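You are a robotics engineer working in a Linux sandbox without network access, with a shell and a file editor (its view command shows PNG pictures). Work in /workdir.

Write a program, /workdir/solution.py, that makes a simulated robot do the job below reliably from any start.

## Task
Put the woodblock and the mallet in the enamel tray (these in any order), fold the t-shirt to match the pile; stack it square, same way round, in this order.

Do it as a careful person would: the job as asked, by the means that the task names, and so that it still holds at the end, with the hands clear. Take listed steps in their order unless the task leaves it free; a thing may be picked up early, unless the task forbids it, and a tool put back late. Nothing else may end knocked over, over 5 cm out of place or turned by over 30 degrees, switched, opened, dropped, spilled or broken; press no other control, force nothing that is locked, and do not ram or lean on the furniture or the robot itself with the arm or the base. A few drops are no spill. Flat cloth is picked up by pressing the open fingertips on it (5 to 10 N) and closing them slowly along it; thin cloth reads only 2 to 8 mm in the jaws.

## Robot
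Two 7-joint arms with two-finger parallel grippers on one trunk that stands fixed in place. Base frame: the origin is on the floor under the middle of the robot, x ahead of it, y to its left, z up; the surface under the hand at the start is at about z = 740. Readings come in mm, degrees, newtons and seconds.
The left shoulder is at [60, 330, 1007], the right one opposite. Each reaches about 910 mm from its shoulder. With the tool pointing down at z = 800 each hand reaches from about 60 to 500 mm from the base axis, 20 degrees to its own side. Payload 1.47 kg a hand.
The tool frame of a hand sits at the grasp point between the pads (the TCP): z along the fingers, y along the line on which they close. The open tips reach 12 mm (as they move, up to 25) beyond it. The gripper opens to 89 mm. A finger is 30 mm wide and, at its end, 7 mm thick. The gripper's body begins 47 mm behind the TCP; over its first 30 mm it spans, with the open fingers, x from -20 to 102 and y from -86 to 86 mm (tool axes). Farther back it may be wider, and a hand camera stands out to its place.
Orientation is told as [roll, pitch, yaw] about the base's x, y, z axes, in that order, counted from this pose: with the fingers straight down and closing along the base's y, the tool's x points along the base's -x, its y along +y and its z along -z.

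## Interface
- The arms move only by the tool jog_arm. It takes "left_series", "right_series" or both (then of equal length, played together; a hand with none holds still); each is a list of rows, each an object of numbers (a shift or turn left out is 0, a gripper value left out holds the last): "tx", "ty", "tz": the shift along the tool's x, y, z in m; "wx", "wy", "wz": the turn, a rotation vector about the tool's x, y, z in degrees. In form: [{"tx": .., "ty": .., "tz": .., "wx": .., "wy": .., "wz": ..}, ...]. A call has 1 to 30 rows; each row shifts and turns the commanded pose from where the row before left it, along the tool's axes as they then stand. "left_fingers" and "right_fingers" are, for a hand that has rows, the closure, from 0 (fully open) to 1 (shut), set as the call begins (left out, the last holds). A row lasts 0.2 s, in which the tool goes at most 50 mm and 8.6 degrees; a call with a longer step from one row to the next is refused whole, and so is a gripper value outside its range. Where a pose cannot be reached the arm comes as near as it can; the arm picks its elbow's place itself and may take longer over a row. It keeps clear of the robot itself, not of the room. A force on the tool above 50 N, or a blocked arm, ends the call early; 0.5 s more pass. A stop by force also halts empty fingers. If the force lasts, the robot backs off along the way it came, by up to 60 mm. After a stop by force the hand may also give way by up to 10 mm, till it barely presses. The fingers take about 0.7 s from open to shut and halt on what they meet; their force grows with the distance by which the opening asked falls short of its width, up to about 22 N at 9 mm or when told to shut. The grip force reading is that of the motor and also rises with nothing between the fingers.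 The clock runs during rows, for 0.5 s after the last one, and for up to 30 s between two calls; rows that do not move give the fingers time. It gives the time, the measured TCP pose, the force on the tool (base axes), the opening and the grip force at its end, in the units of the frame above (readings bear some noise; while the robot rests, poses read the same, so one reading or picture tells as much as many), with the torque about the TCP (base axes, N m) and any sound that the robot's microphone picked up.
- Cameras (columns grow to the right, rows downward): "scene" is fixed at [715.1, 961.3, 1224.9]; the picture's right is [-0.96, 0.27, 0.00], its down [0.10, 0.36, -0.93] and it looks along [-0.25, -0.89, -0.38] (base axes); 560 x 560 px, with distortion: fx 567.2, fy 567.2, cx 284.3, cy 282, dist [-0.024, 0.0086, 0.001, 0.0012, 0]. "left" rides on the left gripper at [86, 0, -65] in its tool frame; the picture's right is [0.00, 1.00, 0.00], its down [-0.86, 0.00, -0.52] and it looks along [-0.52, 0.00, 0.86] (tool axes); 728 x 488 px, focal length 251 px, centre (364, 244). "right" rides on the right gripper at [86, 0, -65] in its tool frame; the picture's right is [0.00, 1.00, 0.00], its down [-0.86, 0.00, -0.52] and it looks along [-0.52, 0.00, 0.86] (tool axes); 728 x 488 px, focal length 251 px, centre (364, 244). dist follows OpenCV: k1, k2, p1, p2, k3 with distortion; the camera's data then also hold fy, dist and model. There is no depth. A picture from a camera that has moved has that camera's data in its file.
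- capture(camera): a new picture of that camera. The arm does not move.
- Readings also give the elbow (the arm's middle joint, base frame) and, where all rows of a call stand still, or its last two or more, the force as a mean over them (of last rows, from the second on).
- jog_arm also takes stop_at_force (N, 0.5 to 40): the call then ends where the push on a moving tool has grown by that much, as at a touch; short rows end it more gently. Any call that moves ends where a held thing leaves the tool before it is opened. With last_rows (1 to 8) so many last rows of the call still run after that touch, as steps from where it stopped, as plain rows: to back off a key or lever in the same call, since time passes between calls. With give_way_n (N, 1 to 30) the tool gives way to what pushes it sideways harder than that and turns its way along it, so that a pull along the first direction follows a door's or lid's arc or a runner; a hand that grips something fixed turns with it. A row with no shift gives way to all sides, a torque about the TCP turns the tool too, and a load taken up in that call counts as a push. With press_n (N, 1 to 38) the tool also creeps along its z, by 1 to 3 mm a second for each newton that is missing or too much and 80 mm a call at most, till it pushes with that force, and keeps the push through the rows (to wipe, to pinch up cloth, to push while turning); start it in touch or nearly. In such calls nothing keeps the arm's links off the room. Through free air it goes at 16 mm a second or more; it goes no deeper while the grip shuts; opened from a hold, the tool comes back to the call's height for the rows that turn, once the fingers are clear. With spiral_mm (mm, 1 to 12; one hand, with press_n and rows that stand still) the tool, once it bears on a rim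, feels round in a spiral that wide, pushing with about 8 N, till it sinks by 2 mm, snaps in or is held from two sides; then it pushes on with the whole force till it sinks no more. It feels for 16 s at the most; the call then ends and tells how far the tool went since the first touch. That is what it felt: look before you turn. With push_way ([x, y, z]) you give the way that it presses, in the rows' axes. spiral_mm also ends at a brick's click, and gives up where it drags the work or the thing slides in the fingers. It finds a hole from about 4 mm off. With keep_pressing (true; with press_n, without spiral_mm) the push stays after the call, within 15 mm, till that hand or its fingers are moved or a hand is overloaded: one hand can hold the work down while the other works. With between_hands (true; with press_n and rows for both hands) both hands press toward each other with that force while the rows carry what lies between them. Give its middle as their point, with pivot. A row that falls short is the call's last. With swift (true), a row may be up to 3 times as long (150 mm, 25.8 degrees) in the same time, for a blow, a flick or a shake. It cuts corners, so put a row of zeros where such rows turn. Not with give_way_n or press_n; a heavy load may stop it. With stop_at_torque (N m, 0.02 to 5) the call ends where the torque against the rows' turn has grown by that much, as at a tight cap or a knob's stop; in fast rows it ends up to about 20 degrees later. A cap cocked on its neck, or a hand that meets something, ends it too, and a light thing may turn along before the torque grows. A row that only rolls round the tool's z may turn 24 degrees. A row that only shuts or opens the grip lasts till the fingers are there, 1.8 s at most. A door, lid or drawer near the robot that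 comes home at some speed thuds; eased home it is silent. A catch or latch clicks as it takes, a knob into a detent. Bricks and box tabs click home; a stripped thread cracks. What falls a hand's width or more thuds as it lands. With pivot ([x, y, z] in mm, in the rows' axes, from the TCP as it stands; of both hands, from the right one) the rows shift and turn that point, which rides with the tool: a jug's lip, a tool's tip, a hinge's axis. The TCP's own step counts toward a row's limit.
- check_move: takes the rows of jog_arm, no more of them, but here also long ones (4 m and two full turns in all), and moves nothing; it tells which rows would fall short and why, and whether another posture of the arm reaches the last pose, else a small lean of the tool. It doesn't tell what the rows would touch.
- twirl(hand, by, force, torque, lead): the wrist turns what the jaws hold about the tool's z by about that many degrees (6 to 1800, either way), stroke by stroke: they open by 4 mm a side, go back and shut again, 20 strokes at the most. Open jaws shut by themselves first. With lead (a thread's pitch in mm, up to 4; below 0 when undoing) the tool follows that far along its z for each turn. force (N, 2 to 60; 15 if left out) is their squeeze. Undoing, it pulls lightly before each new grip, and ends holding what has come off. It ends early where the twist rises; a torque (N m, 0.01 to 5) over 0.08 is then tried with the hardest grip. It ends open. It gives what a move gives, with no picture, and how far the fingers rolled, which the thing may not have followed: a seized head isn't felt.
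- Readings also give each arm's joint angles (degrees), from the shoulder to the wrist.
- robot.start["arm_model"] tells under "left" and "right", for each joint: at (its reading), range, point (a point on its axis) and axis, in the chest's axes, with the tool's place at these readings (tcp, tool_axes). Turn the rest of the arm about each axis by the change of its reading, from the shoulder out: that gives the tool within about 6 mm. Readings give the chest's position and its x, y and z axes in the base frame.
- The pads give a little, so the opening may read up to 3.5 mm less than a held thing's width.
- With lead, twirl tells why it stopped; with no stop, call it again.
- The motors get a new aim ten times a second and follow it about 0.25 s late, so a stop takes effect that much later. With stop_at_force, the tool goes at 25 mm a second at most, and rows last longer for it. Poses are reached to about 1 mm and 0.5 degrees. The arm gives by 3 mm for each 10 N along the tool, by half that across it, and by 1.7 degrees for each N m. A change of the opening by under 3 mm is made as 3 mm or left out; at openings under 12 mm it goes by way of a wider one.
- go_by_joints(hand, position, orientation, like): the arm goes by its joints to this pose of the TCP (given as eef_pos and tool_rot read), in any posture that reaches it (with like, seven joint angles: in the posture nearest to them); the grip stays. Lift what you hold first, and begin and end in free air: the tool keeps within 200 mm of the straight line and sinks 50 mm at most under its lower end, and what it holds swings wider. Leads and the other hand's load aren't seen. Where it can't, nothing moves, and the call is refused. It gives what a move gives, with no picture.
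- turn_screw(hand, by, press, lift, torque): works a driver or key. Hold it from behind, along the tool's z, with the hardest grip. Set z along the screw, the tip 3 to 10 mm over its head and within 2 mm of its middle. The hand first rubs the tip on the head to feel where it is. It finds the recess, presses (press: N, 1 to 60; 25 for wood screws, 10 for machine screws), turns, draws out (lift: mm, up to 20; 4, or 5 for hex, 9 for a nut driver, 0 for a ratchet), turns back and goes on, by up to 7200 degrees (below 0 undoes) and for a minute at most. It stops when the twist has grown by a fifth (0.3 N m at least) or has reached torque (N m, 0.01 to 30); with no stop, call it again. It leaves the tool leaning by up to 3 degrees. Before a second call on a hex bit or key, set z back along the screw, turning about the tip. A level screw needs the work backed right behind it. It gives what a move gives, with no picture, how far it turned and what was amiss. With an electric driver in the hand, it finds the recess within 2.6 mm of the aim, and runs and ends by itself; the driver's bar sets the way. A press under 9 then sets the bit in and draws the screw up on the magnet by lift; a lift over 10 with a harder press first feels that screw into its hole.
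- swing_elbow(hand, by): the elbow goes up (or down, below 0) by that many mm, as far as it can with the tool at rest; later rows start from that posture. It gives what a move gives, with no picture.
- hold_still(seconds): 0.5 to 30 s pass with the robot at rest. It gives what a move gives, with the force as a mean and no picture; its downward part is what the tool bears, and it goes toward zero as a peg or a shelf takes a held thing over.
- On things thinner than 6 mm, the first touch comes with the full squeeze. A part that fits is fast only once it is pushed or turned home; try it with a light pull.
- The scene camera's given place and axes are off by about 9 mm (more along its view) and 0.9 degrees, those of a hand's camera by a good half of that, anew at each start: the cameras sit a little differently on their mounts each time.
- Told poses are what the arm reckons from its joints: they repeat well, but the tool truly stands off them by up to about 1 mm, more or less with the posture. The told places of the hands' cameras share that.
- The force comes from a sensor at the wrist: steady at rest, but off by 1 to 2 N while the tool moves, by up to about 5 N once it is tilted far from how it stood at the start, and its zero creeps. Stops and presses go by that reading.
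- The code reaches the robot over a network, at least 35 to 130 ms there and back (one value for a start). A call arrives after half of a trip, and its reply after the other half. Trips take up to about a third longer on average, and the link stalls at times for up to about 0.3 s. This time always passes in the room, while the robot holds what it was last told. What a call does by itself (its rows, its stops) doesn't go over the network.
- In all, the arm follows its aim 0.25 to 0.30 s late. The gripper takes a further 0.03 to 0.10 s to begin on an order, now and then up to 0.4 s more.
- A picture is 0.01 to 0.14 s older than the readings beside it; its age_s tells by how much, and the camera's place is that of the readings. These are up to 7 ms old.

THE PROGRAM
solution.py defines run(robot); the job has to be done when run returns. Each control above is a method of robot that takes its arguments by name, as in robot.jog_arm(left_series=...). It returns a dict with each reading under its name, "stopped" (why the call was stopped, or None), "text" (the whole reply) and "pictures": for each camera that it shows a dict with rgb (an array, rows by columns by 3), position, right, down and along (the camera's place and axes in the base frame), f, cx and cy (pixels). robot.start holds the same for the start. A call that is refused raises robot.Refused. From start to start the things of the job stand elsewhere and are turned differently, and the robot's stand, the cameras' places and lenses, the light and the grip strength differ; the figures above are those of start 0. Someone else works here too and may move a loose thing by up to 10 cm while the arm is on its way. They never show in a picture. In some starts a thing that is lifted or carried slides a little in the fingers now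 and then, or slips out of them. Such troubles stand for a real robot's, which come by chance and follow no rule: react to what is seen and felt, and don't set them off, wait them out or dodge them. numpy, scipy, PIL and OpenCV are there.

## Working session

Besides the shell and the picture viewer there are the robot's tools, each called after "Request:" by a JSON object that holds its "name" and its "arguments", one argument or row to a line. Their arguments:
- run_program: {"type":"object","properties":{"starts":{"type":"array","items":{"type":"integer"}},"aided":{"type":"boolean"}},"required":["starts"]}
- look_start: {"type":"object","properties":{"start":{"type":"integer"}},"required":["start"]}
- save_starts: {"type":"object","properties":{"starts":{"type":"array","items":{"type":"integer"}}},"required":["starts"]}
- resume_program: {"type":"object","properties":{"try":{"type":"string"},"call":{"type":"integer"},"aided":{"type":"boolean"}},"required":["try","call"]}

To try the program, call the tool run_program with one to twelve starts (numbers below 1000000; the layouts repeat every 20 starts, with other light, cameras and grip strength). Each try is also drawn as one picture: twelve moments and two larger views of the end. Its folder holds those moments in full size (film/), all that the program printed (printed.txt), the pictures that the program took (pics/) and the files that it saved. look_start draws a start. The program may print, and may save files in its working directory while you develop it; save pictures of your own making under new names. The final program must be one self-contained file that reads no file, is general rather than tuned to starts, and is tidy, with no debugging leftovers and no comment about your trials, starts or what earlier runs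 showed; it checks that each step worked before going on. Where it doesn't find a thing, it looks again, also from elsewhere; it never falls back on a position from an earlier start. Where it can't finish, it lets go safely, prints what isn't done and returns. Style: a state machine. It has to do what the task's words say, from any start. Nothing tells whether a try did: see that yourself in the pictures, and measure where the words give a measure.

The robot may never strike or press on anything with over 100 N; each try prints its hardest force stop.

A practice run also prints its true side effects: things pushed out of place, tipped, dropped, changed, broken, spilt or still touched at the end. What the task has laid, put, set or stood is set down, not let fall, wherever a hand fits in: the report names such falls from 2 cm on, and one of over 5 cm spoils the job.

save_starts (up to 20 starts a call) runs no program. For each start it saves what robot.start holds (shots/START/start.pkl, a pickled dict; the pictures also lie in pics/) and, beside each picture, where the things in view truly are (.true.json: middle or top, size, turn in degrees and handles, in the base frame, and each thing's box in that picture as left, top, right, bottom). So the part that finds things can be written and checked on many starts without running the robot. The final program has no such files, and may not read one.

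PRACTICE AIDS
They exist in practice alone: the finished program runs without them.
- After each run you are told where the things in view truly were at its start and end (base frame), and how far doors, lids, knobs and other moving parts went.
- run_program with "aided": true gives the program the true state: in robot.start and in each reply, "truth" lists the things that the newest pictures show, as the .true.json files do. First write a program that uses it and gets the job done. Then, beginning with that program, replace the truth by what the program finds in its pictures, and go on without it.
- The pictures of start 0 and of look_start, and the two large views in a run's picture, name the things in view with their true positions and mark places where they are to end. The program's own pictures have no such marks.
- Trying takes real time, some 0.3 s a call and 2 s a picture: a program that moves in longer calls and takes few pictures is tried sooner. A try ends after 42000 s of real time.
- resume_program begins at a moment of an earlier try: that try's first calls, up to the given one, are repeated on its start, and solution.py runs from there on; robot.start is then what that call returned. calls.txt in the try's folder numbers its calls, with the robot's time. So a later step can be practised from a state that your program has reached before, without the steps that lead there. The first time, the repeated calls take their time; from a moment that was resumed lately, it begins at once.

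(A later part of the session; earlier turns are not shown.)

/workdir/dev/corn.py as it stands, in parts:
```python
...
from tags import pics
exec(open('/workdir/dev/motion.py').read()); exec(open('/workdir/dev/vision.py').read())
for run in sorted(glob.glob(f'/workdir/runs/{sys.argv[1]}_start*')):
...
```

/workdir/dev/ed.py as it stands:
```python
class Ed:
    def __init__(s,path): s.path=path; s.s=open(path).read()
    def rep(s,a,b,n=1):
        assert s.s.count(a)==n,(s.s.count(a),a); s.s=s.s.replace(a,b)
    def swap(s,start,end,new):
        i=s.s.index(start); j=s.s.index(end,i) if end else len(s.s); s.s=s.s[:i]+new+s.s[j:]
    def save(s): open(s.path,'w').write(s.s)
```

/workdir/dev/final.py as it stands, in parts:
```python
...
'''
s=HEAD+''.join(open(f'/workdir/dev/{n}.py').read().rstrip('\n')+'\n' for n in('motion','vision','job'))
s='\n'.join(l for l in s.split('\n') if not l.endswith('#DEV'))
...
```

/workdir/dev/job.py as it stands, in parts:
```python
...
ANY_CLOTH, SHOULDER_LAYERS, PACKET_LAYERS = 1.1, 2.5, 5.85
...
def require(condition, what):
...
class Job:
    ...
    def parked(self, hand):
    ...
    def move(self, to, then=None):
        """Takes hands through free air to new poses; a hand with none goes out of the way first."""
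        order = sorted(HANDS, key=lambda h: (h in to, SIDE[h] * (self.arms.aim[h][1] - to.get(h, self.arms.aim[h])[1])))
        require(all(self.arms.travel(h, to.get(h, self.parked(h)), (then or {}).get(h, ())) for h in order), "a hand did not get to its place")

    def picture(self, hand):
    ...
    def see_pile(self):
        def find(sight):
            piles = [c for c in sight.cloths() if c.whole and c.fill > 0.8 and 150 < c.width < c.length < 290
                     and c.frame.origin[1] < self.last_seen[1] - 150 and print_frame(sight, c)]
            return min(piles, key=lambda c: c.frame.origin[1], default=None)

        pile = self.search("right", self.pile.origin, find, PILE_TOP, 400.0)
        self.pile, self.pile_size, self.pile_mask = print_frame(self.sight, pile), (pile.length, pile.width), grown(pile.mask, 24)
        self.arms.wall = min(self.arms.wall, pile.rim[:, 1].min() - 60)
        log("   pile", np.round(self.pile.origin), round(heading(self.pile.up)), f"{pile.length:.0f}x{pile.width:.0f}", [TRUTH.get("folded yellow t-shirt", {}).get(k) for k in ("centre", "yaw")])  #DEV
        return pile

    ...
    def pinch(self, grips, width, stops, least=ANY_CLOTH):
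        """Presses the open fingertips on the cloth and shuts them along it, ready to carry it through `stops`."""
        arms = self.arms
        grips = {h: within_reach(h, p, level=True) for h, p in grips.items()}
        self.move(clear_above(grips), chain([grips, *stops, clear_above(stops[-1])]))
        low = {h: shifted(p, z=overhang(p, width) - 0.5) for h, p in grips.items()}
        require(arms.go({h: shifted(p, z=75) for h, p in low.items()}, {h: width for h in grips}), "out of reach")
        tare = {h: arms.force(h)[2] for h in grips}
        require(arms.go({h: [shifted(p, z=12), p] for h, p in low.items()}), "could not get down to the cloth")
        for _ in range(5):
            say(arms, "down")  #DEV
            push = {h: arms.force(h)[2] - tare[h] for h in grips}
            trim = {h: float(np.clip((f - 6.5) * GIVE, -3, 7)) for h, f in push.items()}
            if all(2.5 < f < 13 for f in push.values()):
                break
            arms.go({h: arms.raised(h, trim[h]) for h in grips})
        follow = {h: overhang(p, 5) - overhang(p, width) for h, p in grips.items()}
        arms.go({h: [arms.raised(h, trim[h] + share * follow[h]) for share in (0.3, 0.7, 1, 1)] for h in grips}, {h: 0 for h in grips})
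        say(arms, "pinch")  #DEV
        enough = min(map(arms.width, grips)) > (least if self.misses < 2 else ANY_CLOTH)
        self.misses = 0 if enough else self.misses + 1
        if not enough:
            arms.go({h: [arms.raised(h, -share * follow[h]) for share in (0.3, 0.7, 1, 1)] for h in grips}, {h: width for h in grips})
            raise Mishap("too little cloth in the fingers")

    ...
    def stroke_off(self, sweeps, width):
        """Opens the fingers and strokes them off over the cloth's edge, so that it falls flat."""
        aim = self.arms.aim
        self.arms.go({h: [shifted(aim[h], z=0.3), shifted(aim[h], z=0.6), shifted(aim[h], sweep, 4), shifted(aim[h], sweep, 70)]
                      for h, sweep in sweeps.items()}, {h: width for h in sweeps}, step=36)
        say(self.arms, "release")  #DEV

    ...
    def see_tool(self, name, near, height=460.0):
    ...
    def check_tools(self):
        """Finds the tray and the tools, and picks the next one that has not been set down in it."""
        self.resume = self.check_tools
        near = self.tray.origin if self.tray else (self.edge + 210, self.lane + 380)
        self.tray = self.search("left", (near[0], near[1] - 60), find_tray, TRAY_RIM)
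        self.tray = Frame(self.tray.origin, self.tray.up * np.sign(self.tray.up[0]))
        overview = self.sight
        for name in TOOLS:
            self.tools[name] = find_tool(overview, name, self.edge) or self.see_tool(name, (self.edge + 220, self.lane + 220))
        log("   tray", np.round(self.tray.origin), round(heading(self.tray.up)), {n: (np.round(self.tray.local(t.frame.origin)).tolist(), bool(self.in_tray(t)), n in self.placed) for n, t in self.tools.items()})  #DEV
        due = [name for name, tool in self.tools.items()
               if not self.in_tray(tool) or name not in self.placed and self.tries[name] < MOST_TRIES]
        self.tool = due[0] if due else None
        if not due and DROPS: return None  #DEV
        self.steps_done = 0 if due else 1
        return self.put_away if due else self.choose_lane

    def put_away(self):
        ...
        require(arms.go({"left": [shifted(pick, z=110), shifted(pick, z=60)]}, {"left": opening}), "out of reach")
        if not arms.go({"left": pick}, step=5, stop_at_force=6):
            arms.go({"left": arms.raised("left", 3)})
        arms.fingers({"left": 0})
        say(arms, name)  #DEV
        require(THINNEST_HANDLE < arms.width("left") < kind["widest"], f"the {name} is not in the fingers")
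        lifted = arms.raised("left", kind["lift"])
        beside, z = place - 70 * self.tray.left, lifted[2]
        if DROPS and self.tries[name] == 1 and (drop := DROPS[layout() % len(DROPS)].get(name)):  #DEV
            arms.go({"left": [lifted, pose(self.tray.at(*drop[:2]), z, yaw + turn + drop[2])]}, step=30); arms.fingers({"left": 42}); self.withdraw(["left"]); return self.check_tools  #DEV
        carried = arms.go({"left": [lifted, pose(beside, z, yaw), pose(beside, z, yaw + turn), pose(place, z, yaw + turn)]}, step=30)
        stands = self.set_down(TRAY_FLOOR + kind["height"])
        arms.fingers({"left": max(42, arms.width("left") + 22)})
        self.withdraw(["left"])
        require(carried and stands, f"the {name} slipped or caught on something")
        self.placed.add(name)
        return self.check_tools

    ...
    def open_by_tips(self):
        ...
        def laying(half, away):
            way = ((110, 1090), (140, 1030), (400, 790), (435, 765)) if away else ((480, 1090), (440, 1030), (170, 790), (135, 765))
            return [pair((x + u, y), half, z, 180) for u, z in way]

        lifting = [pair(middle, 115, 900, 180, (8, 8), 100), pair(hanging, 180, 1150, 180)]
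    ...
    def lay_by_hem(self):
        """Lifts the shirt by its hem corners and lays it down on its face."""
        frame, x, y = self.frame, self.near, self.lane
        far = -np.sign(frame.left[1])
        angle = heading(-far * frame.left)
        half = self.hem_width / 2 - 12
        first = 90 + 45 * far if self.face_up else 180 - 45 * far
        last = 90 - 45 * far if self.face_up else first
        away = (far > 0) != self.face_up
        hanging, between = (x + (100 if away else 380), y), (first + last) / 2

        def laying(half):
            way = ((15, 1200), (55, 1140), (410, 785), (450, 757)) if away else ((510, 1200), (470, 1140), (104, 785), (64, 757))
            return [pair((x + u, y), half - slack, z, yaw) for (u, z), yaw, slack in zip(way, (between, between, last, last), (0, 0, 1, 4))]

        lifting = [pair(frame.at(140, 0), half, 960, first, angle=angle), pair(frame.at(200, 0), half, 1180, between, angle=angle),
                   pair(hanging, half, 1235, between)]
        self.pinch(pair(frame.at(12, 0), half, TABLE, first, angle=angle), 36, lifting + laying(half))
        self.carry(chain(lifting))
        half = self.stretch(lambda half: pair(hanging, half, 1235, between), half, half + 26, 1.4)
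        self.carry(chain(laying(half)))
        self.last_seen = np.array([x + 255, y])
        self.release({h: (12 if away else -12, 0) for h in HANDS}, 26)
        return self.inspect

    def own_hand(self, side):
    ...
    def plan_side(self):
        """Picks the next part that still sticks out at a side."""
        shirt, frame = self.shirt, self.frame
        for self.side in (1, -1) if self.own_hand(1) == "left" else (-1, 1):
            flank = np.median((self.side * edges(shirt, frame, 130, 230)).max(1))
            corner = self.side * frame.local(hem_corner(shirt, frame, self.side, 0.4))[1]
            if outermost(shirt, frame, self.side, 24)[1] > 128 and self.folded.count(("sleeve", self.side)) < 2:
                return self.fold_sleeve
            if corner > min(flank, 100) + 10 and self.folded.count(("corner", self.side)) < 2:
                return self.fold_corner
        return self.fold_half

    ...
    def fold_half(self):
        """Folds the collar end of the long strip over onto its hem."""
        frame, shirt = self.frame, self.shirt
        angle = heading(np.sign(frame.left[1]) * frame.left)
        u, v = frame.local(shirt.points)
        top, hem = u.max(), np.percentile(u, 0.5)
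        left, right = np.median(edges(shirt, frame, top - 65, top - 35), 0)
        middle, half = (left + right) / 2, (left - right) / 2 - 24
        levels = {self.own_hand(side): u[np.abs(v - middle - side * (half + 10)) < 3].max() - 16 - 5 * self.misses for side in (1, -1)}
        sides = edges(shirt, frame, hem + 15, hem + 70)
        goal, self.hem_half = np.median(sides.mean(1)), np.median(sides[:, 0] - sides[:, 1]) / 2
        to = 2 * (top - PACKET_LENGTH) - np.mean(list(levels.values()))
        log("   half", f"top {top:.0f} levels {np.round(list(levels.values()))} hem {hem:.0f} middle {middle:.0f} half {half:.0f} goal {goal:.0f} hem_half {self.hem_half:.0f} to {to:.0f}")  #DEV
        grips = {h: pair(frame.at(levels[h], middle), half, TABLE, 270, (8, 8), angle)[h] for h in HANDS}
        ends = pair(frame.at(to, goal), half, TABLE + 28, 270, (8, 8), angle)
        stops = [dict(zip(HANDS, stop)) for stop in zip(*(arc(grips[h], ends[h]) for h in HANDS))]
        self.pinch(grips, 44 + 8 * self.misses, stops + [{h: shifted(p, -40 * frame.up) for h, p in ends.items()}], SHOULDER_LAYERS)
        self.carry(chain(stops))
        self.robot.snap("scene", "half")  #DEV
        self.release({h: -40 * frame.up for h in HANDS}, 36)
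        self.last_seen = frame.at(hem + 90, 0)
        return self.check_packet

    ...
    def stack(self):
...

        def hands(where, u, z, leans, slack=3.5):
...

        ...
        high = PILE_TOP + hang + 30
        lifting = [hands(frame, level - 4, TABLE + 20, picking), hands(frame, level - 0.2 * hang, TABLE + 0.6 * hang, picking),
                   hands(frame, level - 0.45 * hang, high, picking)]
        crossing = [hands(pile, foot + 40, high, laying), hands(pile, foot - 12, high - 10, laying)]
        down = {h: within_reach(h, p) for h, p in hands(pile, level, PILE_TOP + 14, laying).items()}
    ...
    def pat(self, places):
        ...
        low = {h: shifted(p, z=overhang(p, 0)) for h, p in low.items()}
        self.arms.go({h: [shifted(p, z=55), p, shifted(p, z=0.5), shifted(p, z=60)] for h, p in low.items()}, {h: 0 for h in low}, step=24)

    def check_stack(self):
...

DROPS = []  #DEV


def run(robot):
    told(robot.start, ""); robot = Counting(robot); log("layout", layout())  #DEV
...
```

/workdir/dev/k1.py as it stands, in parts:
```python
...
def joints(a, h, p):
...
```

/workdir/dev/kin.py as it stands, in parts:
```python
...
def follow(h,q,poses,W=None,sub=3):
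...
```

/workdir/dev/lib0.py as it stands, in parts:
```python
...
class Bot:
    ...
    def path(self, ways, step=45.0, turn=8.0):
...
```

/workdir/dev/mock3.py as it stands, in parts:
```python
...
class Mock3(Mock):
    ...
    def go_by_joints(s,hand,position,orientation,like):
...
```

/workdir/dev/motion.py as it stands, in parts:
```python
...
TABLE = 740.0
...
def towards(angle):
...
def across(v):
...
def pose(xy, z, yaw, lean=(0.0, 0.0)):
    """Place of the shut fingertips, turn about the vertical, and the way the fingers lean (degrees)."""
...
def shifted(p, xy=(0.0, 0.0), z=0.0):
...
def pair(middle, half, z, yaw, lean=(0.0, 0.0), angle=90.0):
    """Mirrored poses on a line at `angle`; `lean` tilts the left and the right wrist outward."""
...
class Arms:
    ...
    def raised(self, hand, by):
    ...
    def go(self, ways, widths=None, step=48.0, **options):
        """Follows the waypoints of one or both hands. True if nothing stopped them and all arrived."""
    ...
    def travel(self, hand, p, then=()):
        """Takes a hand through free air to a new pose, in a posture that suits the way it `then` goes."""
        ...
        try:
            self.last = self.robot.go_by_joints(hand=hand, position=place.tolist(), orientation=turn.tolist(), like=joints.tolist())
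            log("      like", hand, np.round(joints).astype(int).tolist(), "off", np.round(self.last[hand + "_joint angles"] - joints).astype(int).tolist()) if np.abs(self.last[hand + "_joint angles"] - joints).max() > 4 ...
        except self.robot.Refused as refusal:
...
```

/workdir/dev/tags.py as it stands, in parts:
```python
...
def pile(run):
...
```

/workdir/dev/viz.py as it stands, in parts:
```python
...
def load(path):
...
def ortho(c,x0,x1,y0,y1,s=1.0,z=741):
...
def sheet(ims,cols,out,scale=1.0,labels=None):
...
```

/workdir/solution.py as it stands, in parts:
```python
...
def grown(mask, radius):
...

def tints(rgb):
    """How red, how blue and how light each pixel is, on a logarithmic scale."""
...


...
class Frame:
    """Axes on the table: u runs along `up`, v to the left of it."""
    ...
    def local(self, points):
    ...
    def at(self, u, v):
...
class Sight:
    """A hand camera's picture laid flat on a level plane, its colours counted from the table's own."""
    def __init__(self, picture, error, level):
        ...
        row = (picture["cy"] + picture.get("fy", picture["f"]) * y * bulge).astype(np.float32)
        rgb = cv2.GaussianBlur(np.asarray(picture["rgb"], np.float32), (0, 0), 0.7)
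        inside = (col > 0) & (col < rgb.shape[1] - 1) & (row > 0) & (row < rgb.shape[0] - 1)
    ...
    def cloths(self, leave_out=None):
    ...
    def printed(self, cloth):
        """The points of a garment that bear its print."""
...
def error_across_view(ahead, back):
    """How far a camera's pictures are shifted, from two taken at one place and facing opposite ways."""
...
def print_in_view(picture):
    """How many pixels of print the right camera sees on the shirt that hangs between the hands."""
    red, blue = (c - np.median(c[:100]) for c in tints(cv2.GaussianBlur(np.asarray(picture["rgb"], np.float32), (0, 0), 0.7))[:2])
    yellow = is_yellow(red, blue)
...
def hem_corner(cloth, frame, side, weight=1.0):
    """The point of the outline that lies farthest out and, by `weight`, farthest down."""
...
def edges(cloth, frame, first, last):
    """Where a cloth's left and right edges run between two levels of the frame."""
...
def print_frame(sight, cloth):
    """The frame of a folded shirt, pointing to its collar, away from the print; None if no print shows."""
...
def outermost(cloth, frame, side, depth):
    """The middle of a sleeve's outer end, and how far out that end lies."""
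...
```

```bash
cd /workdir; cat > /tmp/e.py <<'E'
import sys; sys.path.insert(0,'/workdir/dev')
from ed import Ed
m=Ed('/workdir/dev/motion.py')
m.rep('''go_by_joints(hand=hand, position=place.tolist(), orientation=turn.tolist(), like=joints.tolist())''','''go_by_joints(hand=hand, position=place.tolist(), orientation=turn.tolist(),
                                                like=joints.tolist())''')
m.save()
v=Ed('/workdir/dev/vision.py')
v.rep('''    red, blue = (c - np.median(c[:100]) for c in tints(cv2.GaussianBlur(np.asarray(picture["rgb"], np.float32), (0, 0), 0.7))[:2])''','''    red, blue = (c - np.median(c[:100]) for c in tints(smoothed(picture))[:2])''')
v.rep('''        rgb = cv2.GaussianBlur(np.asarray(picture["rgb"], np.float32), (0, 0), 0.7)''','''        rgb = smoothed(picture)''')
v.rep('''def tints(rgb):''','''def smoothed(picture):
    return cv2.GaussianBlur(np.asarray(picture["rgb"], np.float32), (0, 0), 0.7)


def tints(rgb):''')
v.save()
e=Ed('/workdir/dev/job.py')
e.rep('''        require(all(self.arms.travel(h, to.get(h, self.parked(h)), (then or {}).get(h, ())) for h in order), "a hand did not get to its place")
''','''        for h in order:
            arrived = self.arms.travel(h, to.get(h, self.parked(h)), (then or {}).get(h, ()))
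            require(arrived, f"the {h} hand did not get to its place")
''')
e.rep('''        self.pile, self.pile_size, self.pile_mask = print_frame(self.sight, pile), (pile.length, pile.width), grown(pile.mask, 24)
''','''        self.pile = print_frame(self.sight, pile)
        self.pile_size, self.pile_mask = (pile.length, pile.width), grown(pile.mask, 24)
''')
e.rep('''        arms.go({h: [arms.raised(h, trim[h] + share * follow[h]) for share in (0.3, 0.7, 1, 1)] for h in grips}, {h: 0 for h in grips})
''','''        shares = (0.3, 0.7, 1, 1)
        arms.go({h: [arms.raised(h, trim[h] + s * follow[h]) for s in shares] for h in grips}, dict.fromkeys(grips, 0))
''')
e.rep('''            arms.go({h: [arms.raised(h, -share * follow[h]) for share in (0.3, 0.7, 1, 1)] for h in grips}, {h: width for h in grips})
''','''            arms.go({h: [arms.raised(h, -s * follow[h]) for s in shares] for h in grips}, dict.fromkeys(grips, width))
''')
e.rep('''        aim = self.arms.aim
        self.arms.go({h: [shifted(aim[h], z=0.3), shifted(aim[h], z=0.6), shifted(aim[h], sweep, 4), shifted(aim[h], sweep, 70)]
                      for h, sweep in sweeps.items()}, {h: width for h in sweeps}, step=36)
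''','''        arms = self.arms
        ways = {h: [arms.raised(h, 0.3), arms.raised(h, 0.6), shifted(arms.aim[h], sweep, 4), shifted(arms.aim[h], sweep, 70)]
                for h, sweep in sweeps.items()}
        arms.go(ways, dict.fromkeys(sweeps, width), step=36)
''')
e.rep('''        overview = self.sight
''','''        overview, beside_tray = self.sight, (self.edge + 220, self.lane + 220)
''')
e.rep('self.see_tool(name, (self.edge + 220, self.lane + 220))','self.see_tool(name, beside_tray)')
e.rep('''        carried = arms.go({"left": [lifted, pose(beside, z, yaw), pose(beside, z, yaw + turn), pose(place, z, yaw + turn)]}, step=30)
''','''        way = [lifted, pose(beside, z, yaw), pose(beside, z, yaw + turn), pose(place, z, yaw + turn)]
        carried = arms.go({"left": way}, step=30)
''')
e.swap('        if DROPS and self.tries','        way = [lifted','')
e.rep('        if not due and DROPS: return None  #DEV\n','')
e.rep('DROPS = []  #DEV\n\n\n','')
e.rep('''            way = ((110, 1090), (140, 1030), (400, 790), (435, 765)) if away else ((480, 1090), (440, 1030), (170, 790), (135, 765))
            return [pair((x + u, y), half, z, 180) for u, z in way]
''','''            way = (110, 140, 400, 435) if away else (480, 440, 170, 135)
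            return [pair((x + u, y), half, z, 180) for u, z in zip(way, (1090, 1030, 790, 765))]
''')
e.rep('''            way = ((15, 1200), (55, 1140), (410, 785), (450, 757)) if away else ((510, 1200), (470, 1140), (104, 785), (64, 757))
            return [pair((x + u, y), half - slack, z, yaw) for (u, z), yaw, slack in zip(way, (between, between, last, last), (0, 0, 1, 4))]
''','''            way = (15, 55, 410, 450) if away else (510, 470, 104, 64)
            stops = zip(way, (1200, 1140, 785, 757), (between, between, last, last), (0, 0, 1, 4))
            return [pair((x + u, y), half - slack, z, yaw) for u, z, yaw, slack in stops]
''')
e.rep('''half, 960, first, angle=angle), pair(frame.at(200, 0), half, 1180, between, angle=angle),
''','''half, 960, first, angle=angle),
                   pair(frame.at(200, 0), half, 1180, between, angle=angle),
''')
e.rep('''.max() - 16 - 5 * self.misses for side in (1, -1)}''','''.max() - 16 - 5 * self.misses
                  for side in (1, -1)}''')
e.rep('''        self.pinch(grips, 44 + 8 * self.misses, stops + [{h: shifted(p, -40 * frame.up) for h, p in ends.items()}], SHOULDER_LAYERS)
''','''        stroked = {h: shifted(p, -40 * frame.up) for h, p in ends.items()}
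        self.pinch(grips, 44 + 8 * self.misses, [*stops, stroked], SHOULDER_LAYERS)
''')
e.rep('''TABLE + 20, picking), hands(frame, level - 0.2 * hang, TABLE + 0.6 * hang, picking),
''','''TABLE + 20, picking),
                   hands(frame, level - 0.2 * hang, TABLE + 0.6 * hang, picking),
''')
e.rep('''        self.arms.go({h: [shifted(p, z=55), p, shifted(p, z=0.5), shifted(p, z=60)] for h, p in low.items()}, {h: 0 for h in low}, step=24)
''','''        ways = {h: [shifted(p, z=55), p, shifted(p, z=0.5), shifted(p, z=60)] for h, p in low.items()}
        self.arms.go(ways, dict.fromkeys(ways, 0), step=24)
''')
e.swap('        for self.side in (1, -1) if','        return self.fold_half','''        for side in (1, -1) if self.own_hand(1) == "left" else (-1, 1):
            self.side = side
            flank = np.median((side * edges(shirt, frame, 130, 230)).max(1))
            corner = side * frame.local(hem_corner(shirt, frame, side, 0.4))[1]
            if outermost(shirt, frame, side, 24)[1] > 128 and self.folded.count(("sleeve", side)) < 2:
                return self.fold_sleeve
            if corner > min(flank, 100) + 10 and self.folded.count(("corner", side)) < 2:
                return self.fold_corner
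''')
e.save()
E
python3 /tmp/e.py; python3 dev/final.py; awk 'length>126 {print FNR": "length}' solution.py
cat > dev/fin.py <<'E'
"""fin.py ROUND: final outline against the true pile, from the pictures alone -> /tmp/seq.png"""
import sys,glob; sys.path.insert(0,'/workdir/dev')
from viz import *
from tags import pile
exec(open('/workdir/dev/motion.py').read()); exec(open('/workdir/dev/vision.py').read())
T=[];N=[]; size=int(sys.argv[2]) if len(sys.argv)>2 else 330
for run in sorted(glob.glob(f'/workdir/runs/{sys.argv[1]}_start*'),key=lambda r:int(r.split('start')[1])):
    r=run.split('/')[-1]; P=[f for f in sorted(glob.glob(run+'/pics/*_right.png')) if '/000_' not in f]
    e=np.r_[error_across_view(*(Sight(load(f),(0,0,0),TABLE) for f in P[:2])),0]; d=load(P[-1])
    S=Sight(d,e,800); c,a=pile(r); F=Frame(c,towards(a))
    C=min(S.cloths(),key=lambda k:np.linalg.norm(k.frame.origin-c)); u,v=F.local(C.points)
    E=np.array([(v[abs(u-k)<4].max(),v[abs(u-k)<4].min()) for k in (-90,-30,30,75)])
    print(r.split('start')[1],f'u {u.min():.0f} {u.max():.0f} v {v.min():.0f} {v.max():.0f} L',*np.round(E[:,0]).astype(int),'R',*np.round(E[:,1]).astype(int),f'size {C.length:.0f}x{C.width:.0f} fill {C.fill:.2f}',open(run+'/printed.txt').read().strip().split('\n'))
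    sp=300; c0=c+e[0]*S.right+e[1]*across(S.right)
    im=np.ascontiguousarray(ortho(d,c0[0]-sp/2,c0[0]+sp/2,c0[1]-sp/2,c0[1]+sp/2,sp/size,800)[:size,:size])
    im=np.clip(im*(215/np.percentile(im,99)),0,255).astype(np.uint8)
    Q=np.array([F.at(x*114.5,y*94.5)-c for x,y in((1,1),(1,-1),(-1,-1),(-1,1))]); cv2.polylines(im,[np.round(size/2-Q[:,::-1]*size/sp).astype(np.int32)],True,(0,90,160),1)
    T.append(im); N.append(r.split('start')[1])
sheet(T,4,'/tmp/seq.png',labels=N)
E
(python3 dev/mock3.py 13 & python3 dev/mock3.py 15 & python3 dev/mock3.py 19 & wait) 2>&1 | cut -c1-200 | tail; python3 - <<'E'
import ast,builtins
s=open('/workdir/solution.py').read(); t=ast.parse(s)
defs={n.name for n in ast.walk(t) if isinstance(n,(ast.FunctionDef,ast.ClassDef))}|{n.id for n in ast.walk(t) if isinstance(n,ast.Name) and isinstance(n.ctx,ast.Store)}|{a.arg for n in ast.walk(t) if isinstance(n,ast.arguments) for a in n.args+[x for x in (n.vararg,n.kwarg) if x]}|{'np','cv2','Rotation','mishap'}
used={n.id for n in ast.walk(t) if isinstance(n,ast.Name) and isinstance(n.ctx,ast.Load)}|{n.attr for n in ast.walk(t) if isinstance(n,ast.Attribute)}
print('undefined',{n.id for n in ast.walk(t) if isinstance(n,ast.Name)}-defs-set(dir(builtins))); print('unused',defs-used)
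E
```

```text
done
19 robot time 283 calls 137 pics 22 cpu 25
done
15 robot time 269 calls 129 pics 21 cpu 26
done
13 robot time 284 calls 137 pics 22 cpu 27
     survey wall 23 (7, [434, -162, 1028])
undefined set()
unused {'_', '__init__', 'run'}
```

Request:
{"name": "run_program", "arguments": {
  "starts": [132,133,134,135,136,137,138,139,140,141,143,146]
}}

```text
start 132: the program ran to its end; ended at 283 s after 152 calls; force stops 0; side effects: none; picture: runs/014_start132/film.png
truly, at the start (base frame, mm): woodblock middle [403.0, 308.0, 765.0], turned -31.0 degrees; tray top [443.0, 528.0, 744.0], turned -89.0 degrees; mallet middle [623.0, 343.0, 760.0], turned 107.0 degrees; yellow t-shirt middle [488.0, 57.0, 771.0], its own corners (two of the hem, then the upper outer ends) [[565.0, 64.0, 741.0], [493.0, 54.0, 741.0], [437.0, 158.0, 741.0], [542.0, -18.0, 741.0]], the middle of its top edge [403.0, 81.0, 745.0], 21% lying open; folded yellow t-shirt middle [430.0, -260.0, 771.0], turned -85.0 degrees; folded yellow t-shirt middle [442.0, -252.0, 750.0], turned -87.0 degrees; enamel tray middle [443.0, 528.0, 752.0], turned -89.0 degrees
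truly, at the end (base frame, mm): woodblock middle [487.0, 493.0, 769.0], turned -90.0 degrees; tray top [443.0, 528.0, 744.0], turned -89.0 degrees; mallet middle [443.0, 557.0, 764.0], turned 90.0 degrees; yellow t-shirt middle [422.0, -263.0, 794.0], its own corners (two of the hem, then the upper outer ends) [[466.0, -225.0, 789.0], [466.0, -295.0, 790.0], [462.0, -348.0, 792.0], [454.0, -219.0, 799.0]], the middle of its top edge [543.0, -244.0, 783.0], 31% lying open; folded yellow t-shirt middle [430.0, -260.0, 771.0], turned -85.0 degrees; enamel tray middle [443.0, 528.0, 752.0], turned -89.0 degrees; folded yellow t-shirt middle [442.0, -252.0, 750.0], turned -87.0 degrees
done

start 133: the program ran to its end; ended at 295 s after 154 calls; force stops 0; side effects: none; picture: runs/014_start133/film.png
truly, at the start (base frame, mm): woodblock middle [380.0, 238.0, 765.0], turned -31.0 degrees; tray top [473.0, 481.0, 744.0], turned -78.0 degrees; mallet middle [495.0, 261.0, 760.0], turned 168.0 degrees; yellow t-shirt middle [488.0, 7.0, 771.0], its own corners (two of the hem, then the upper outer ends) [[565.0, 14.0, 741.0], [493.0, 4.0, 741.0], [437.0, 108.0, 741.0], [542.0, -68.0, 741.0]], the middle of its top edge [403.0, 31.0, 745.0], 21% lying open; folded yellow t-shirt middle [441.0, -363.0, 771.0], turned -94.0 degrees; folded yellow t-shirt middle [451.0, -364.0, 750.0], turned -97.0 degrees; enamel tray middle [473.0, 481.0, 752.0], turned -78.0 degrees
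truly, at the end (base frame, mm): woodblock middle [520.0, 460.0, 769.0], turned -78.0 degrees; tray top [473.0, 481.0, 744.0], turned -78.0 degrees; mallet middle [464.0, 514.0, 764.0], turned 102.0 degrees; yellow t-shirt middle [427.0, -372.0, 794.0], its own corners (two of the hem, then the upper outer ends) [[512.0, -321.0, 788.0], [447.0, -418.0, 796.0], [448.0, -417.0, 798.0], [454.0, -370.0, 787.0]], the middle of its top edge [547.0, -376.0, 783.0], 30% lying open; folded yellow t-shirt middle [441.0, -363.0, 771.0], turned -94.0 degrees; enamel tray middle [473.0, 481.0, 752.0], turned -78.0 degrees; folded yellow t-shirt middle [451.0, -364.0, 750.0], turned -97.0 degrees
put_away: the mallet is not in the fingers
done

start 134: the program ran to its end; ended at 263 s after 143 calls; force stops 0; side effects: none; picture: runs/014_start134/film.png
truly, at the start (base frame, mm): woodblock middle [394.0, 182.0, 765.0], turned 77.0 degrees; tray top [515.0, 370.0, 744.0], turned -96.0 degrees; mallet middle [651.0, 172.0, 760.0], turned 153.0 degrees; yellow t-shirt middle [538.0, -93.0, 771.0], its own corners (two of the hem, then the upper outer ends) [[615.0, -86.0, 741.0], [543.0, -96.0, 741.0], [487.0, 8.0, 741.0], [592.0, -168.0, 741.0]], the middle of its top edge [453.0, -69.0, 745.0], 21% lying open; folded yellow t-shirt middle [490.0, -419.0, 771.0], turned -85.0 degrees; enamel tray middle [515.0, 370.0, 752.0], turned -96.0 degrees; folded yellow t-shirt middle [502.0, -412.0, 750.0], turned -88.0 degrees
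truly, at the end (base frame, mm): woodblock middle [555.0, 332.0, 769.0], turned 82.0 degrees; tray top [515.0, 370.0, 744.0], turned -96.0 degrees; mallet middle [520.0, 401.0, 764.0], turned 83.0 degrees; yellow t-shirt middle [479.0, -423.0, 795.0], its own corners (two of the hem, then the upper outer ends) [[563.0, -353.0, 788.0], [536.0, -438.0, 789.0], [487.0, -453.0, 795.0], [505.0, -407.0, 792.0]], the middle of its top edge [592.0, -421.0, 783.0], 30% lying open; enamel tray middle [515.0, 370.0, 752.0], turned -96.0 degrees; folded yellow t-shirt middle [490.0, -419.0, 771.0], turned -85.0 degrees; folded yellow t-shirt middle [502.0, -412.0, 750.0], turned -88.0 degrees
done

start 135: the program ran to its end; ended at 286 s after 146 calls; force stops 0; side effects: none; picture: runs/014_start135/film.png
truly, at the start (base frame, mm): woodblock middle [320.0, 288.0, 765.0], turned 24.0 degrees; tray top [451.0, 459.0, 744.0], turned -76.0 degrees; mallet middle [486.0, 243.0, 760.0], turned 136.0 degrees; yellow t-shirt middle [492.0, 33.0, 771.0], its own corners (two of the hem, then the upper outer ends) [[415.0, 26.0, 741.0], [487.0, 36.0, 741.0], [543.0, -68.0, 741.0], [438.0, 109.0, 741.0]], the middle of its top edge [577.0, 9.0, 745.0], 20% lying open; folded yellow t-shirt middle [426.0, -361.0, 771.0], turned -67.0 degrees; folded yellow t-shirt middle [433.0, -354.0, 750.0], turned -70.0 degrees; enamel tray middle [451.0, 459.0, 752.0], turned -76.0 degrees
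truly, at the end (base frame, mm): woodblock middle [505.0, 440.0, 769.0], turned 104.0 degrees; tray top [451.0, 459.0, 744.0], turned -76.0 degrees; mallet middle [443.0, 492.0, 764.0], turned 103.0 degrees; yellow t-shirt middle [411.0, -370.0, 794.0], its own corners (two of the hem, then the upper outer ends) [[451.0, -293.0, 793.0], [470.0, -404.0, 792.0], [448.0, -397.0, 794.0], [431.0, -327.0, 786.0]], the middle of its top edge [520.0, -325.0, 783.0], 31% lying open; enamel tray middle [451.0, 459.0, 752.0], turned -76.0 degrees; folded yellow t-shirt middle [426.0, -361.0, 771.0], turned -67.0 degrees; folded yellow t-shirt middle [433.0, -354.0, 750.0], turned -70.0 degrees
done

start 136: the program ran to its end; ended at 347 s after 176 calls; force stops 0; side effects: none; picture: runs/014_start136/film.png
truly, at the start (base frame, mm): woodblock middle [327.0, 297.0, 765.0], turned 53.0 degrees; tray top [483.0, 523.0, 744.0], turned -75.0 degrees; mallet middle [524.0, 305.0, 760.0], turned -22.0 degrees; yellow t-shirt middle [488.0, 57.0, 771.0], its own corners (two of the hem, then the upper outer ends) [[565.0, 64.0, 741.0], [493.0, 54.0, 741.0], [437.0, 158.0, 741.0], [542.0, -18.0, 741.0]], the middle of its top edge [403.0, 81.0, 745.0], 21% lying open; folded yellow t-shirt middle [393.0, -286.0, 771.0], turned -87.0 degrees; folded yellow t-shirt middle [404.0, -281.0, 750.0], turned -90.0 degrees; enamel tray middle [483.0, 523.0, 752.0], turned -75.0 degrees; washing tub middle [743.0, -316.0, 782.0], turned -88.0 degrees
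truly, at the end (base frame, mm): woodblock middle [447.0, 486.0, 769.0], turned 104.0 degrees; tray top [483.0, 523.0, 744.0], turned -75.0 degrees; mallet middle [473.0, 557.0, 764.0], turned -74.0 degrees; yellow t-shirt middle [379.0, -282.0, 794.0], its own corners (two of the hem, then the upper outer ends) [[451.0, -238.0, 789.0], [409.0, -327.0, 796.0], [410.0, -319.0, 791.0], [401.0, -268.0, 786.0]], the middle of its top edge [501.0, -277.0, 783.0], 31% lying open; folded yellow t-shirt middle [393.0, -286.0, 771.0], turned -87.0 degrees; enamel tray middle [483.0, 523.0, 752.0], turned -75.0 degrees; folded yellow t-shirt middle [404.0, -281.0, 750.0], turned -90.0 degrees
put_away: the mallet is not in the fingers
done

start 137: the program ran to its end; ended at 289 s after 154 calls; force stops 0; side effects: none; picture: runs/014_start137/film.png
truly, at the start (base frame, mm): woodblock middle [343.0, 292.0, 765.0], turned -105.0 degrees; tray top [413.0, 461.0, 744.0], turned -95.0 degrees; mallet middle [493.0, 292.0, 760.0], turned 103.0 degrees; yellow t-shirt middle [488.0, 7.0, 771.0], its own corners (two of the hem, then the upper outer ends) [[565.0, 14.0, 741.0], [493.0, 4.0, 741.0], [437.0, 108.0, 741.0], [542.0, -68.0, 741.0]], the middle of its top edge [403.0, 31.0, 745.0], 21% lying open; enamel tray middle [413.0, 461.0, 752.0], turned -95.0 degrees; folded yellow t-shirt middle [427.0, -373.0, 771.0], turned -74.0 degrees; folded yellow t-shirt middle [436.0, -361.0, 750.0], turned -76.0 degrees
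truly, at the end (base frame, mm): woodblock middle [456.0, 427.0, 769.0], turned -94.0 degrees; tray top [413.0, 461.0, 744.0], turned -95.0 degrees; mallet middle [415.0, 494.0, 764.0], turned 85.0 degrees; yellow t-shirt middle [418.0, -376.0, 793.0], its own corners (two of the hem, then the upper outer ends) [[485.0, -293.0, 788.0], [471.0, -416.0, 788.0], [462.0, -387.0, 786.0], [439.0, -337.0, 796.0]], the middle of its top edge [532.0, -350.0, 783.0], 31% lying open; enamel tray middle [413.0, 461.0, 752.0], turned -95.0 degrees; folded yellow t-shirt middle [427.0, -373.0, 771.0], turned -74.0 degrees; folded yellow t-shirt middle [436.0, -361.0, 750.0], turned -76.0 degrees
truly, parts that move: brown carton left bottom flap turns from 90 (shut) to 0 (open) degrees: 0 at the start, 0 to 0 on the way, 0 at the end; brown carton back bottom flap turns from 90 (shut) to 0 (open) degrees: 0 at the start, 0 to 0 on the way, 0 at the end
fold_half: too little cloth in the fingers
done

start 138: the program ran to its end; ended at 271 s after 147 calls; force stops 0; side effects: none; picture: runs/014_start138/film.png
truly, at the start (base frame, mm): woodblock middle [328.0, 335.0, 765.0], turned 148.0 degrees; tray top [432.0, 548.0, 744.0], turned -93.0 degrees; mallet middle [478.0, 352.0, 760.0], turned -111.0 degrees; yellow t-shirt middle [442.0, 83.0, 771.0], its own corners (two of the hem, then the upper outer ends) [[365.0, 76.0, 741.0], [437.0, 86.0, 741.0], [493.0, -18.0, 741.0], [388.0, 158.0, 741.0]], the middle of its top edge [527.0, 59.0, 745.0], 20% lying open; folded yellow t-shirt middle [421.0, -270.0, 771.0], turned -79.0 degrees; folded yellow t-shirt middle [431.0, -257.0, 750.0], turned -81.0 degrees; enamel tray middle [432.0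, 548.0, 752.0], turned -93.0 degrees
truly, at the end (base frame, mm): woodblock middle [385.0, 521.0, 769.0], turned 86.0 degrees; tray top [432.0, 548.0, 744.0], turned -93.0 degrees; mallet middle [433.0, 580.0, 764.0], turned -94.0 degrees; yellow t-shirt middle [408.0, -274.0, 796.0], its own corners (two of the hem, then the upper outer ends) [[449.0, -228.0, 792.0], [457.0, -300.0, 787.0], [447.0, -312.0, 791.0], [420.0, -234.0, 794.0]], the middle of its top edge [518.0, -257.0, 784.0], 29% lying open; folded yellow t-shirt middle [421.0, -270.0, 771.0], turned -79.0 degrees; enamel tray middle [432.0, 548.0, 752.0], turned -93.0 degrees; folded yellow t-shirt middle [431.0, -257.0, 750.0], turned -81.0 degrees
done

start 139: the program ran to its end; ended at 444 s after 242 calls; force stops 0; side effects: ts tray was pushed out of place; picture: runs/014_start139/film.png
truly, at the start (base frame, mm): woodblock middle [346.0, 256.0, 765.0], turned 174.0 degrees; tray top [480.0, 433.0, 744.0], turned -89.0 degrees; mallet middle [563.0, 204.0, 760.0], turned -157.0 degrees; yellow t-shirt middle [488.0, -43.0, 771.0], its own corners (two of the hem, then the upper outer ends) [[565.0, -36.0, 741.0], [493.0, -46.0, 741.0], [437.0, 58.0, 741.0], [542.0, -118.0, 741.0]], the middle of its top edge [403.0, -19.0, 745.0], 21% lying open; folded yellow t-shirt middle [447.0, -411.0, 771.0], turned -103.0 degrees; folded yellow t-shirt middle [457.0, -412.0, 750.0], turned -106.0 degrees; washing tub middle [817.0, -365.0, 782.0], turned -112.0 degrees; enamel tray middle [480.0, 433.0, 752.0], turned -89.0 degrees
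truly, at the end (base frame, mm): woodblock middle [414.0, 508.0, 769.0], turned 110.0 degrees; tray top [451.0, 551.0, 744.0], turned -69.0 degrees; mallet middle [440.0, 586.0, 764.0], turned -71.0 degrees; yellow t-shirt middle [437.0, -408.0, 794.0], its own corners (two of the hem, then the upper outer ends) [[529.0, -390.0, 787.0], [473.0, -461.0, 789.0], [459.0, -443.0, 787.0], [464.0, -384.0, 786.0]], the middle of its top edge [553.0, -432.0, 783.0], 30% lying open; folded yellow t-shirt middle [447.0, -411.0, 771.0], turned -103.0 degrees; folded yellow t-shirt middle [457.0, -412.0, 750.0], turned -106.0 degrees; enamel tray middle [451.0, 551.0, 752.0], turned -69.0 degrees
put_away: the mallet slipped or caught on something
put_away: the mallet is not in the fingers
put_away: the mallet is not in the fingers
put_away: the mallet is not in the fingers
put_away: the mallet is not in the fingers
put_away: the woodblock slipped or caught on something
done

start 140: the program ran to its end; ended at 269 s after 144 calls; force stops 0; side effects: none; picture: runs/014_start140/film.png
truly, at the start (base frame, mm): woodblock middle [381.0, 151.0, 765.0], turned -57.0 degrees; tray top [502.0, 377.0, 744.0], turned -100.0 degrees; mallet middle [620.0, 209.0, 760.0], turned -90.0 degrees; yellow t-shirt middle [538.0, -93.0, 771.0], its own corners (two of the hem, then the upper outer ends) [[615.0, -86.0, 741.0], [543.0, -96.0, 741.0], [487.0, 8.0, 741.0], [592.0, -168.0, 741.0]], the middle of its top edge [453.0, -69.0, 745.0], 21% lying open; folded yellow t-shirt middle [540.0, -437.0, 771.0], turned -81.0 degrees; folded yellow t-shirt middle [552.0, -426.0, 750.0], turned -83.0 degrees
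truly, at the end (base frame, mm): woodblock middle [454.0, 356.0, 769.0], turned -100.0 degrees; tray top [502.0, 377.0, 744.0], turned -100.0 degrees; mallet middle [506.0, 409.0, 764.0], turned -99.0 degrees; yellow t-shirt middle [530.0, -435.0, 793.0], its own corners (two of the hem, then the upper outer ends) [[603.0, -370.0, 791.0], [580.0, -475.0, 788.0], [563.0, -451.0, 786.0], [556.0, -406.0, 788.0]], the middle of its top edge [648.0, -413.0, 783.0], 30% lying open; enamel tray middle [502.0, 377.0, 752.0], turned -100.0 degrees; folded yellow t-shirt middle [540.0, -437.0, 771.0], turned -81.0 degrees; folded yellow t-shirt middle [552.0, -426.0, 750.0], turned -83.0 degrees
done

start 141: the program ran to its end; ended at 302 s after 164 calls; force stops 0; side effects: none; picture: runs/014_start141/film.png
truly, at the start (base frame, mm): woodblock middle [319.0, 260.0, 765.0], turned -63.0 degrees; tray top [473.0, 467.0, 744.0], turned -68.0 degrees; mallet middle [529.0, 251.0, 760.0], turned 118.0 degrees; yellow t-shirt middle [488.0, 7.0, 771.0], its own corners (two of the hem, then the upper outer ends) [[565.0, 14.0, 741.0], [493.0, 4.0, 741.0], [437.0, 108.0, 741.0], [542.0, -68.0, 741.0]], the middle of its top edge [403.0, 31.0, 745.0], 21% lying open; enamel tray middle [473.0, 467.0, 752.0], turned -68.0 degrees; folded yellow t-shirt middle [439.0, -394.0, 771.0], turned -97.0 degrees; folded yellow t-shirt middle [448.0, -398.0, 750.0], turned -99.0 degrees
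truly, at the end (base frame, mm): woodblock middle [527.0, 456.0, 769.0], turned -68.0 degrees; tray top [473.0, 467.0, 744.0], turned -68.0 degrees; mallet middle [462.0, 500.0, 764.0], turned 111.0 degrees; yellow t-shirt middle [423.0, -395.0, 795.0], its own corners (two of the hem, then the upper outer ends) [[510.0, -351.0, 788.0], [451.0, -453.0, 793.0], [450.0, -429.0, 794.0], [438.0, -373.0, 786.0]], the middle of its top edge [544.0, -404.0, 783.0], 30% lying open; enamel tray middle [473.0, 467.0, 752.0], turned -68.0 degrees; folded yellow t-shirt middle [439.0, -394.0, 771.0], turned -97.0 degrees; folded yellow t-shirt middle [448.0, -398.0, 750.0], turned -99.0 degrees
put_away: the mallet is not in the fingers
done

start 143: the program ran to its end; ended at 288 s after 154 calls; force stops 0; side effects: none; picture: runs/014_start143/film.png
truly, at the start (base frame, mm): woodblock middle [322.0, 293.0, 765.0], turned 92.0 degrees; tray top [477.0, 525.0, 744.0], turned -90.0 degrees; mallet middle [475.0, 303.0, 760.0], turned 133.0 degrees; yellow t-shirt middle [488.0, 57.0, 771.0], its own corners (two of the hem, then the upper outer ends) [[565.0, 64.0, 741.0], [493.0, 54.0, 741.0], [437.0, 158.0, 741.0], [542.0, -18.0, 741.0]], the middle of its top edge [403.0, 81.0, 745.0], 21% lying open; folded yellow t-shirt middle [463.0, -288.0, 771.0], turned -80.0 degrees; enamel tray middle [477.0, 525.0, 752.0], turned -90.0 degrees; folded yellow t-shirt middle [474.0, -276.0, 750.0], turned -83.0 degrees
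truly, at the end (base frame, mm): woodblock middle [524.0, 496.0, 769.0], turned 90.0 degrees; tray top [477.0, 525.0, 744.0], turned -90.0 degrees; mallet middle [478.0, 557.0, 764.0], turned 90.0 degrees; yellow t-shirt middle [450.0, -285.0, 794.0], its own corners (two of the hem, then the upper outer ends) [[503.0, -244.0, 791.0], [504.0, -332.0, 791.0], [501.0, -307.0, 786.0], [470.0, -245.0, 802.0]], the middle of its top edge [569.0, -262.0, 783.0], 30% lying open; folded yellow t-shirt middle [463.0, -288.0, 771.0], turned -80.0 degrees; enamel tray middle [477.0, 525.0, 752.0], turned -90.0 degrees; folded yellow t-shirt middle [474.0, -276.0, 750.0], turned -83.0 degrees
done

start 146: the program ran to its end; ended at 306 s after 152 calls; force stops 0; side effects: none; picture: runs/014_start146/film.png
truly, at the start (base frame, mm): woodblock middle [327.0, 285.0, 765.0], turned -99.0 degrees; tray top [376.0, 508.0, 744.0], turned -83.0 degrees; mallet middle [545.0, 320.0, 760.0], turned -128.0 degrees; yellow t-shirt middle [438.0, 57.0, 771.0], its own corners (two of the hem, then the upper outer ends) [[515.0, 64.0, 741.0], [443.0, 54.0, 741.0], [387.0, 158.0, 741.0], [492.0, -18.0, 741.0]], the middle of its top edge [353.0, 81.0, 745.0], 21% lying open; enamel tray middle [376.0, 508.0, 752.0], turned -83.0 degrees; folded yellow t-shirt middle [400.0, -361.0, 771.0], turned -91.0 degrees; folded yellow t-shirt middle [410.0, -359.0, 750.0], turned -93.0 degrees
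truly, at the end (base frame, mm): woodblock middle [334.0, 475.0, 769.0], turned -84.0 degrees; tray top [376.0, 508.0, 744.0], turned -83.0 degrees; mallet middle [369.0, 542.0, 764.0], turned -81.0 degrees; yellow t-shirt middle [392.0, -363.0, 793.0], its own corners (two of the hem, then the upper outer ends) [[478.0, -307.0, 788.0], [434.0, -411.0, 791.0], [391.0, -394.0, 795.0], [416.0, -341.0, 786.0]], the middle of its top edge [505.0, -372.0, 783.0], 31% lying open; folded yellow t-shirt middle [400.0, -361.0, 771.0], turned -91.0 degrees; enamel tray middle [376.0, 508.0, 752.0], turned -83.0 degrees; folded yellow t-shirt middle [410.0, -359.0, 750.0], turned -93.0 degrees
done
```

```bash
cd /workdir; cp solution.py old/solution_014.py; for f in job vision motion; do cp dev/$f.py old/${f}_014.py; done; python3 dev/fin.py 014 300 | sed "s/\[.*//"
```

```text
132 u -114 119 v -98 102 L 92 93 100 100 R -96 -96 -95 -97 size 235x202 fill 0.90 
133 u -121 117 v -111 89 L 87 85 89 87 R -110 -108 -109 -100 size 240x200 fill 0.91 
134 u -113 110 v -103 98 L 93 94 97 93 R -103 -101 -92 -94 size 227x199 fill 0.89 
135 u -121 111 v -108 95 L 93 95 92 90 R -104 -102 -104 -92 size 234x204 fill 0.89 
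136 u -130 123 v -97 108 L 107 106 107 104 R -96 -97 -96 -88 size 255x207 fill 0.89 
137 u -116 115 v -105 101 L 101 94 93 92 R -97 -104 -102 -97 size 234x204 fill 0.88 
138 u -114 113 v -105 92 L 90 91 91 88 R -101 -101 -94 -86 size 228x198 fill 0.88 
139 u -117 113 v -101 98 L 97 93 94 92 R -96 -100 -101 -85 size 231x199 fill 0.91 
140 u -116 118 v -98 103 L 103 97 98 97 R -94 -96 -91 -82 size 236x202 fill 0.88 
141 u -121 121 v -111 96 L 95 93 93 86 R -110 -107 -101 -94 size 245x208 fill 0.87 
143 u -118 116 v -94 106 L 106 99 97 96 R -93 -92 -94 -88 size 234x201 fill 0.89 
146 u -112 115 v -103 108 L 105 99 100 98 R -101 -102 -97 -98 size 228x212 fill 0.89 
```

View /tmp/seq.png

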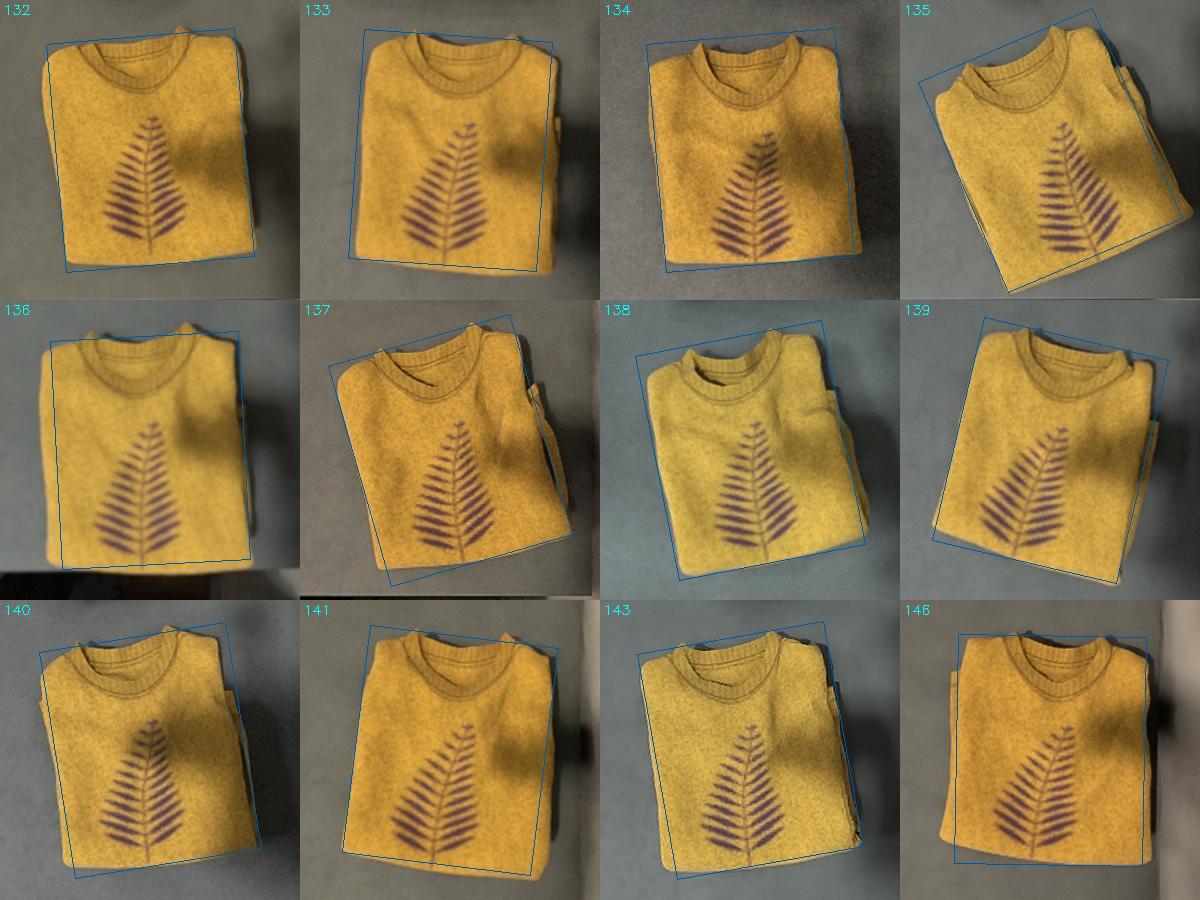

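```bash
cd /workdir; cat > dev/tl3.py <<'E'
"""tl3.py RUN first last x y span: left-hand pictures laid flat"""
import sys,glob; sys.path.insert(0,'/workdir/dev')
from viz import *
r=sys.argv[1]; a,b,x,y,sp=map(int,sys.argv[2:7]); T=[];L=[]
for f in [f for f in sorted(glob.glob(f'/workdir/runs/{r}/pics/*_left.png')) if '/000_' not in f][a:b]:
    im=ortho(load(f),x-sp/2,x+sp/2,y-sp/2,y+sp/2,sp/230,760)[:230,:230]; T.append(np.clip(im*(235/np.percentile(im,99)),0,255).astype(np.uint8)); L.append(f.split('/')[-1][:3])
sheet(T,6,'/tmp/seq.png',labels=L)
E
python3 dev/tl3.py 014_start139 2 20 480 430 520; sed -n 12,44p runs/014_start139/calls.txt | awk '{printf "%s:%s:%s ", $1,$2,substr($4,1,3)}'
```

```text
12:19.9:cap 13:25.6:go_ 14:25.7:cap 15:28.8:jog 16:31.9:jog 17:33.1:jog 18:38.5:jog 19:41.8:jog 20:42.9:jog 21:43.9:jog 22:45.3:jog 23:46.4:jog 24:47.1:jog 25:48.0:jog 26:49.6:go_ 27:50.9:jog 28:51.0:cap 29:55.3:go_ 30:55.4:cap 31:57.1:jog 32:59.9:jog 33:60.7:jog 34:61.9:jog 35:63.1:jog 36:63.9:jog 37:65.5:jog 38:67.8:go_ 39:69.7:jog 40:69.8:cap 41:75.0:go_ 42:75.0:cap 43:76.8:jog 44:79.4:jog 
```

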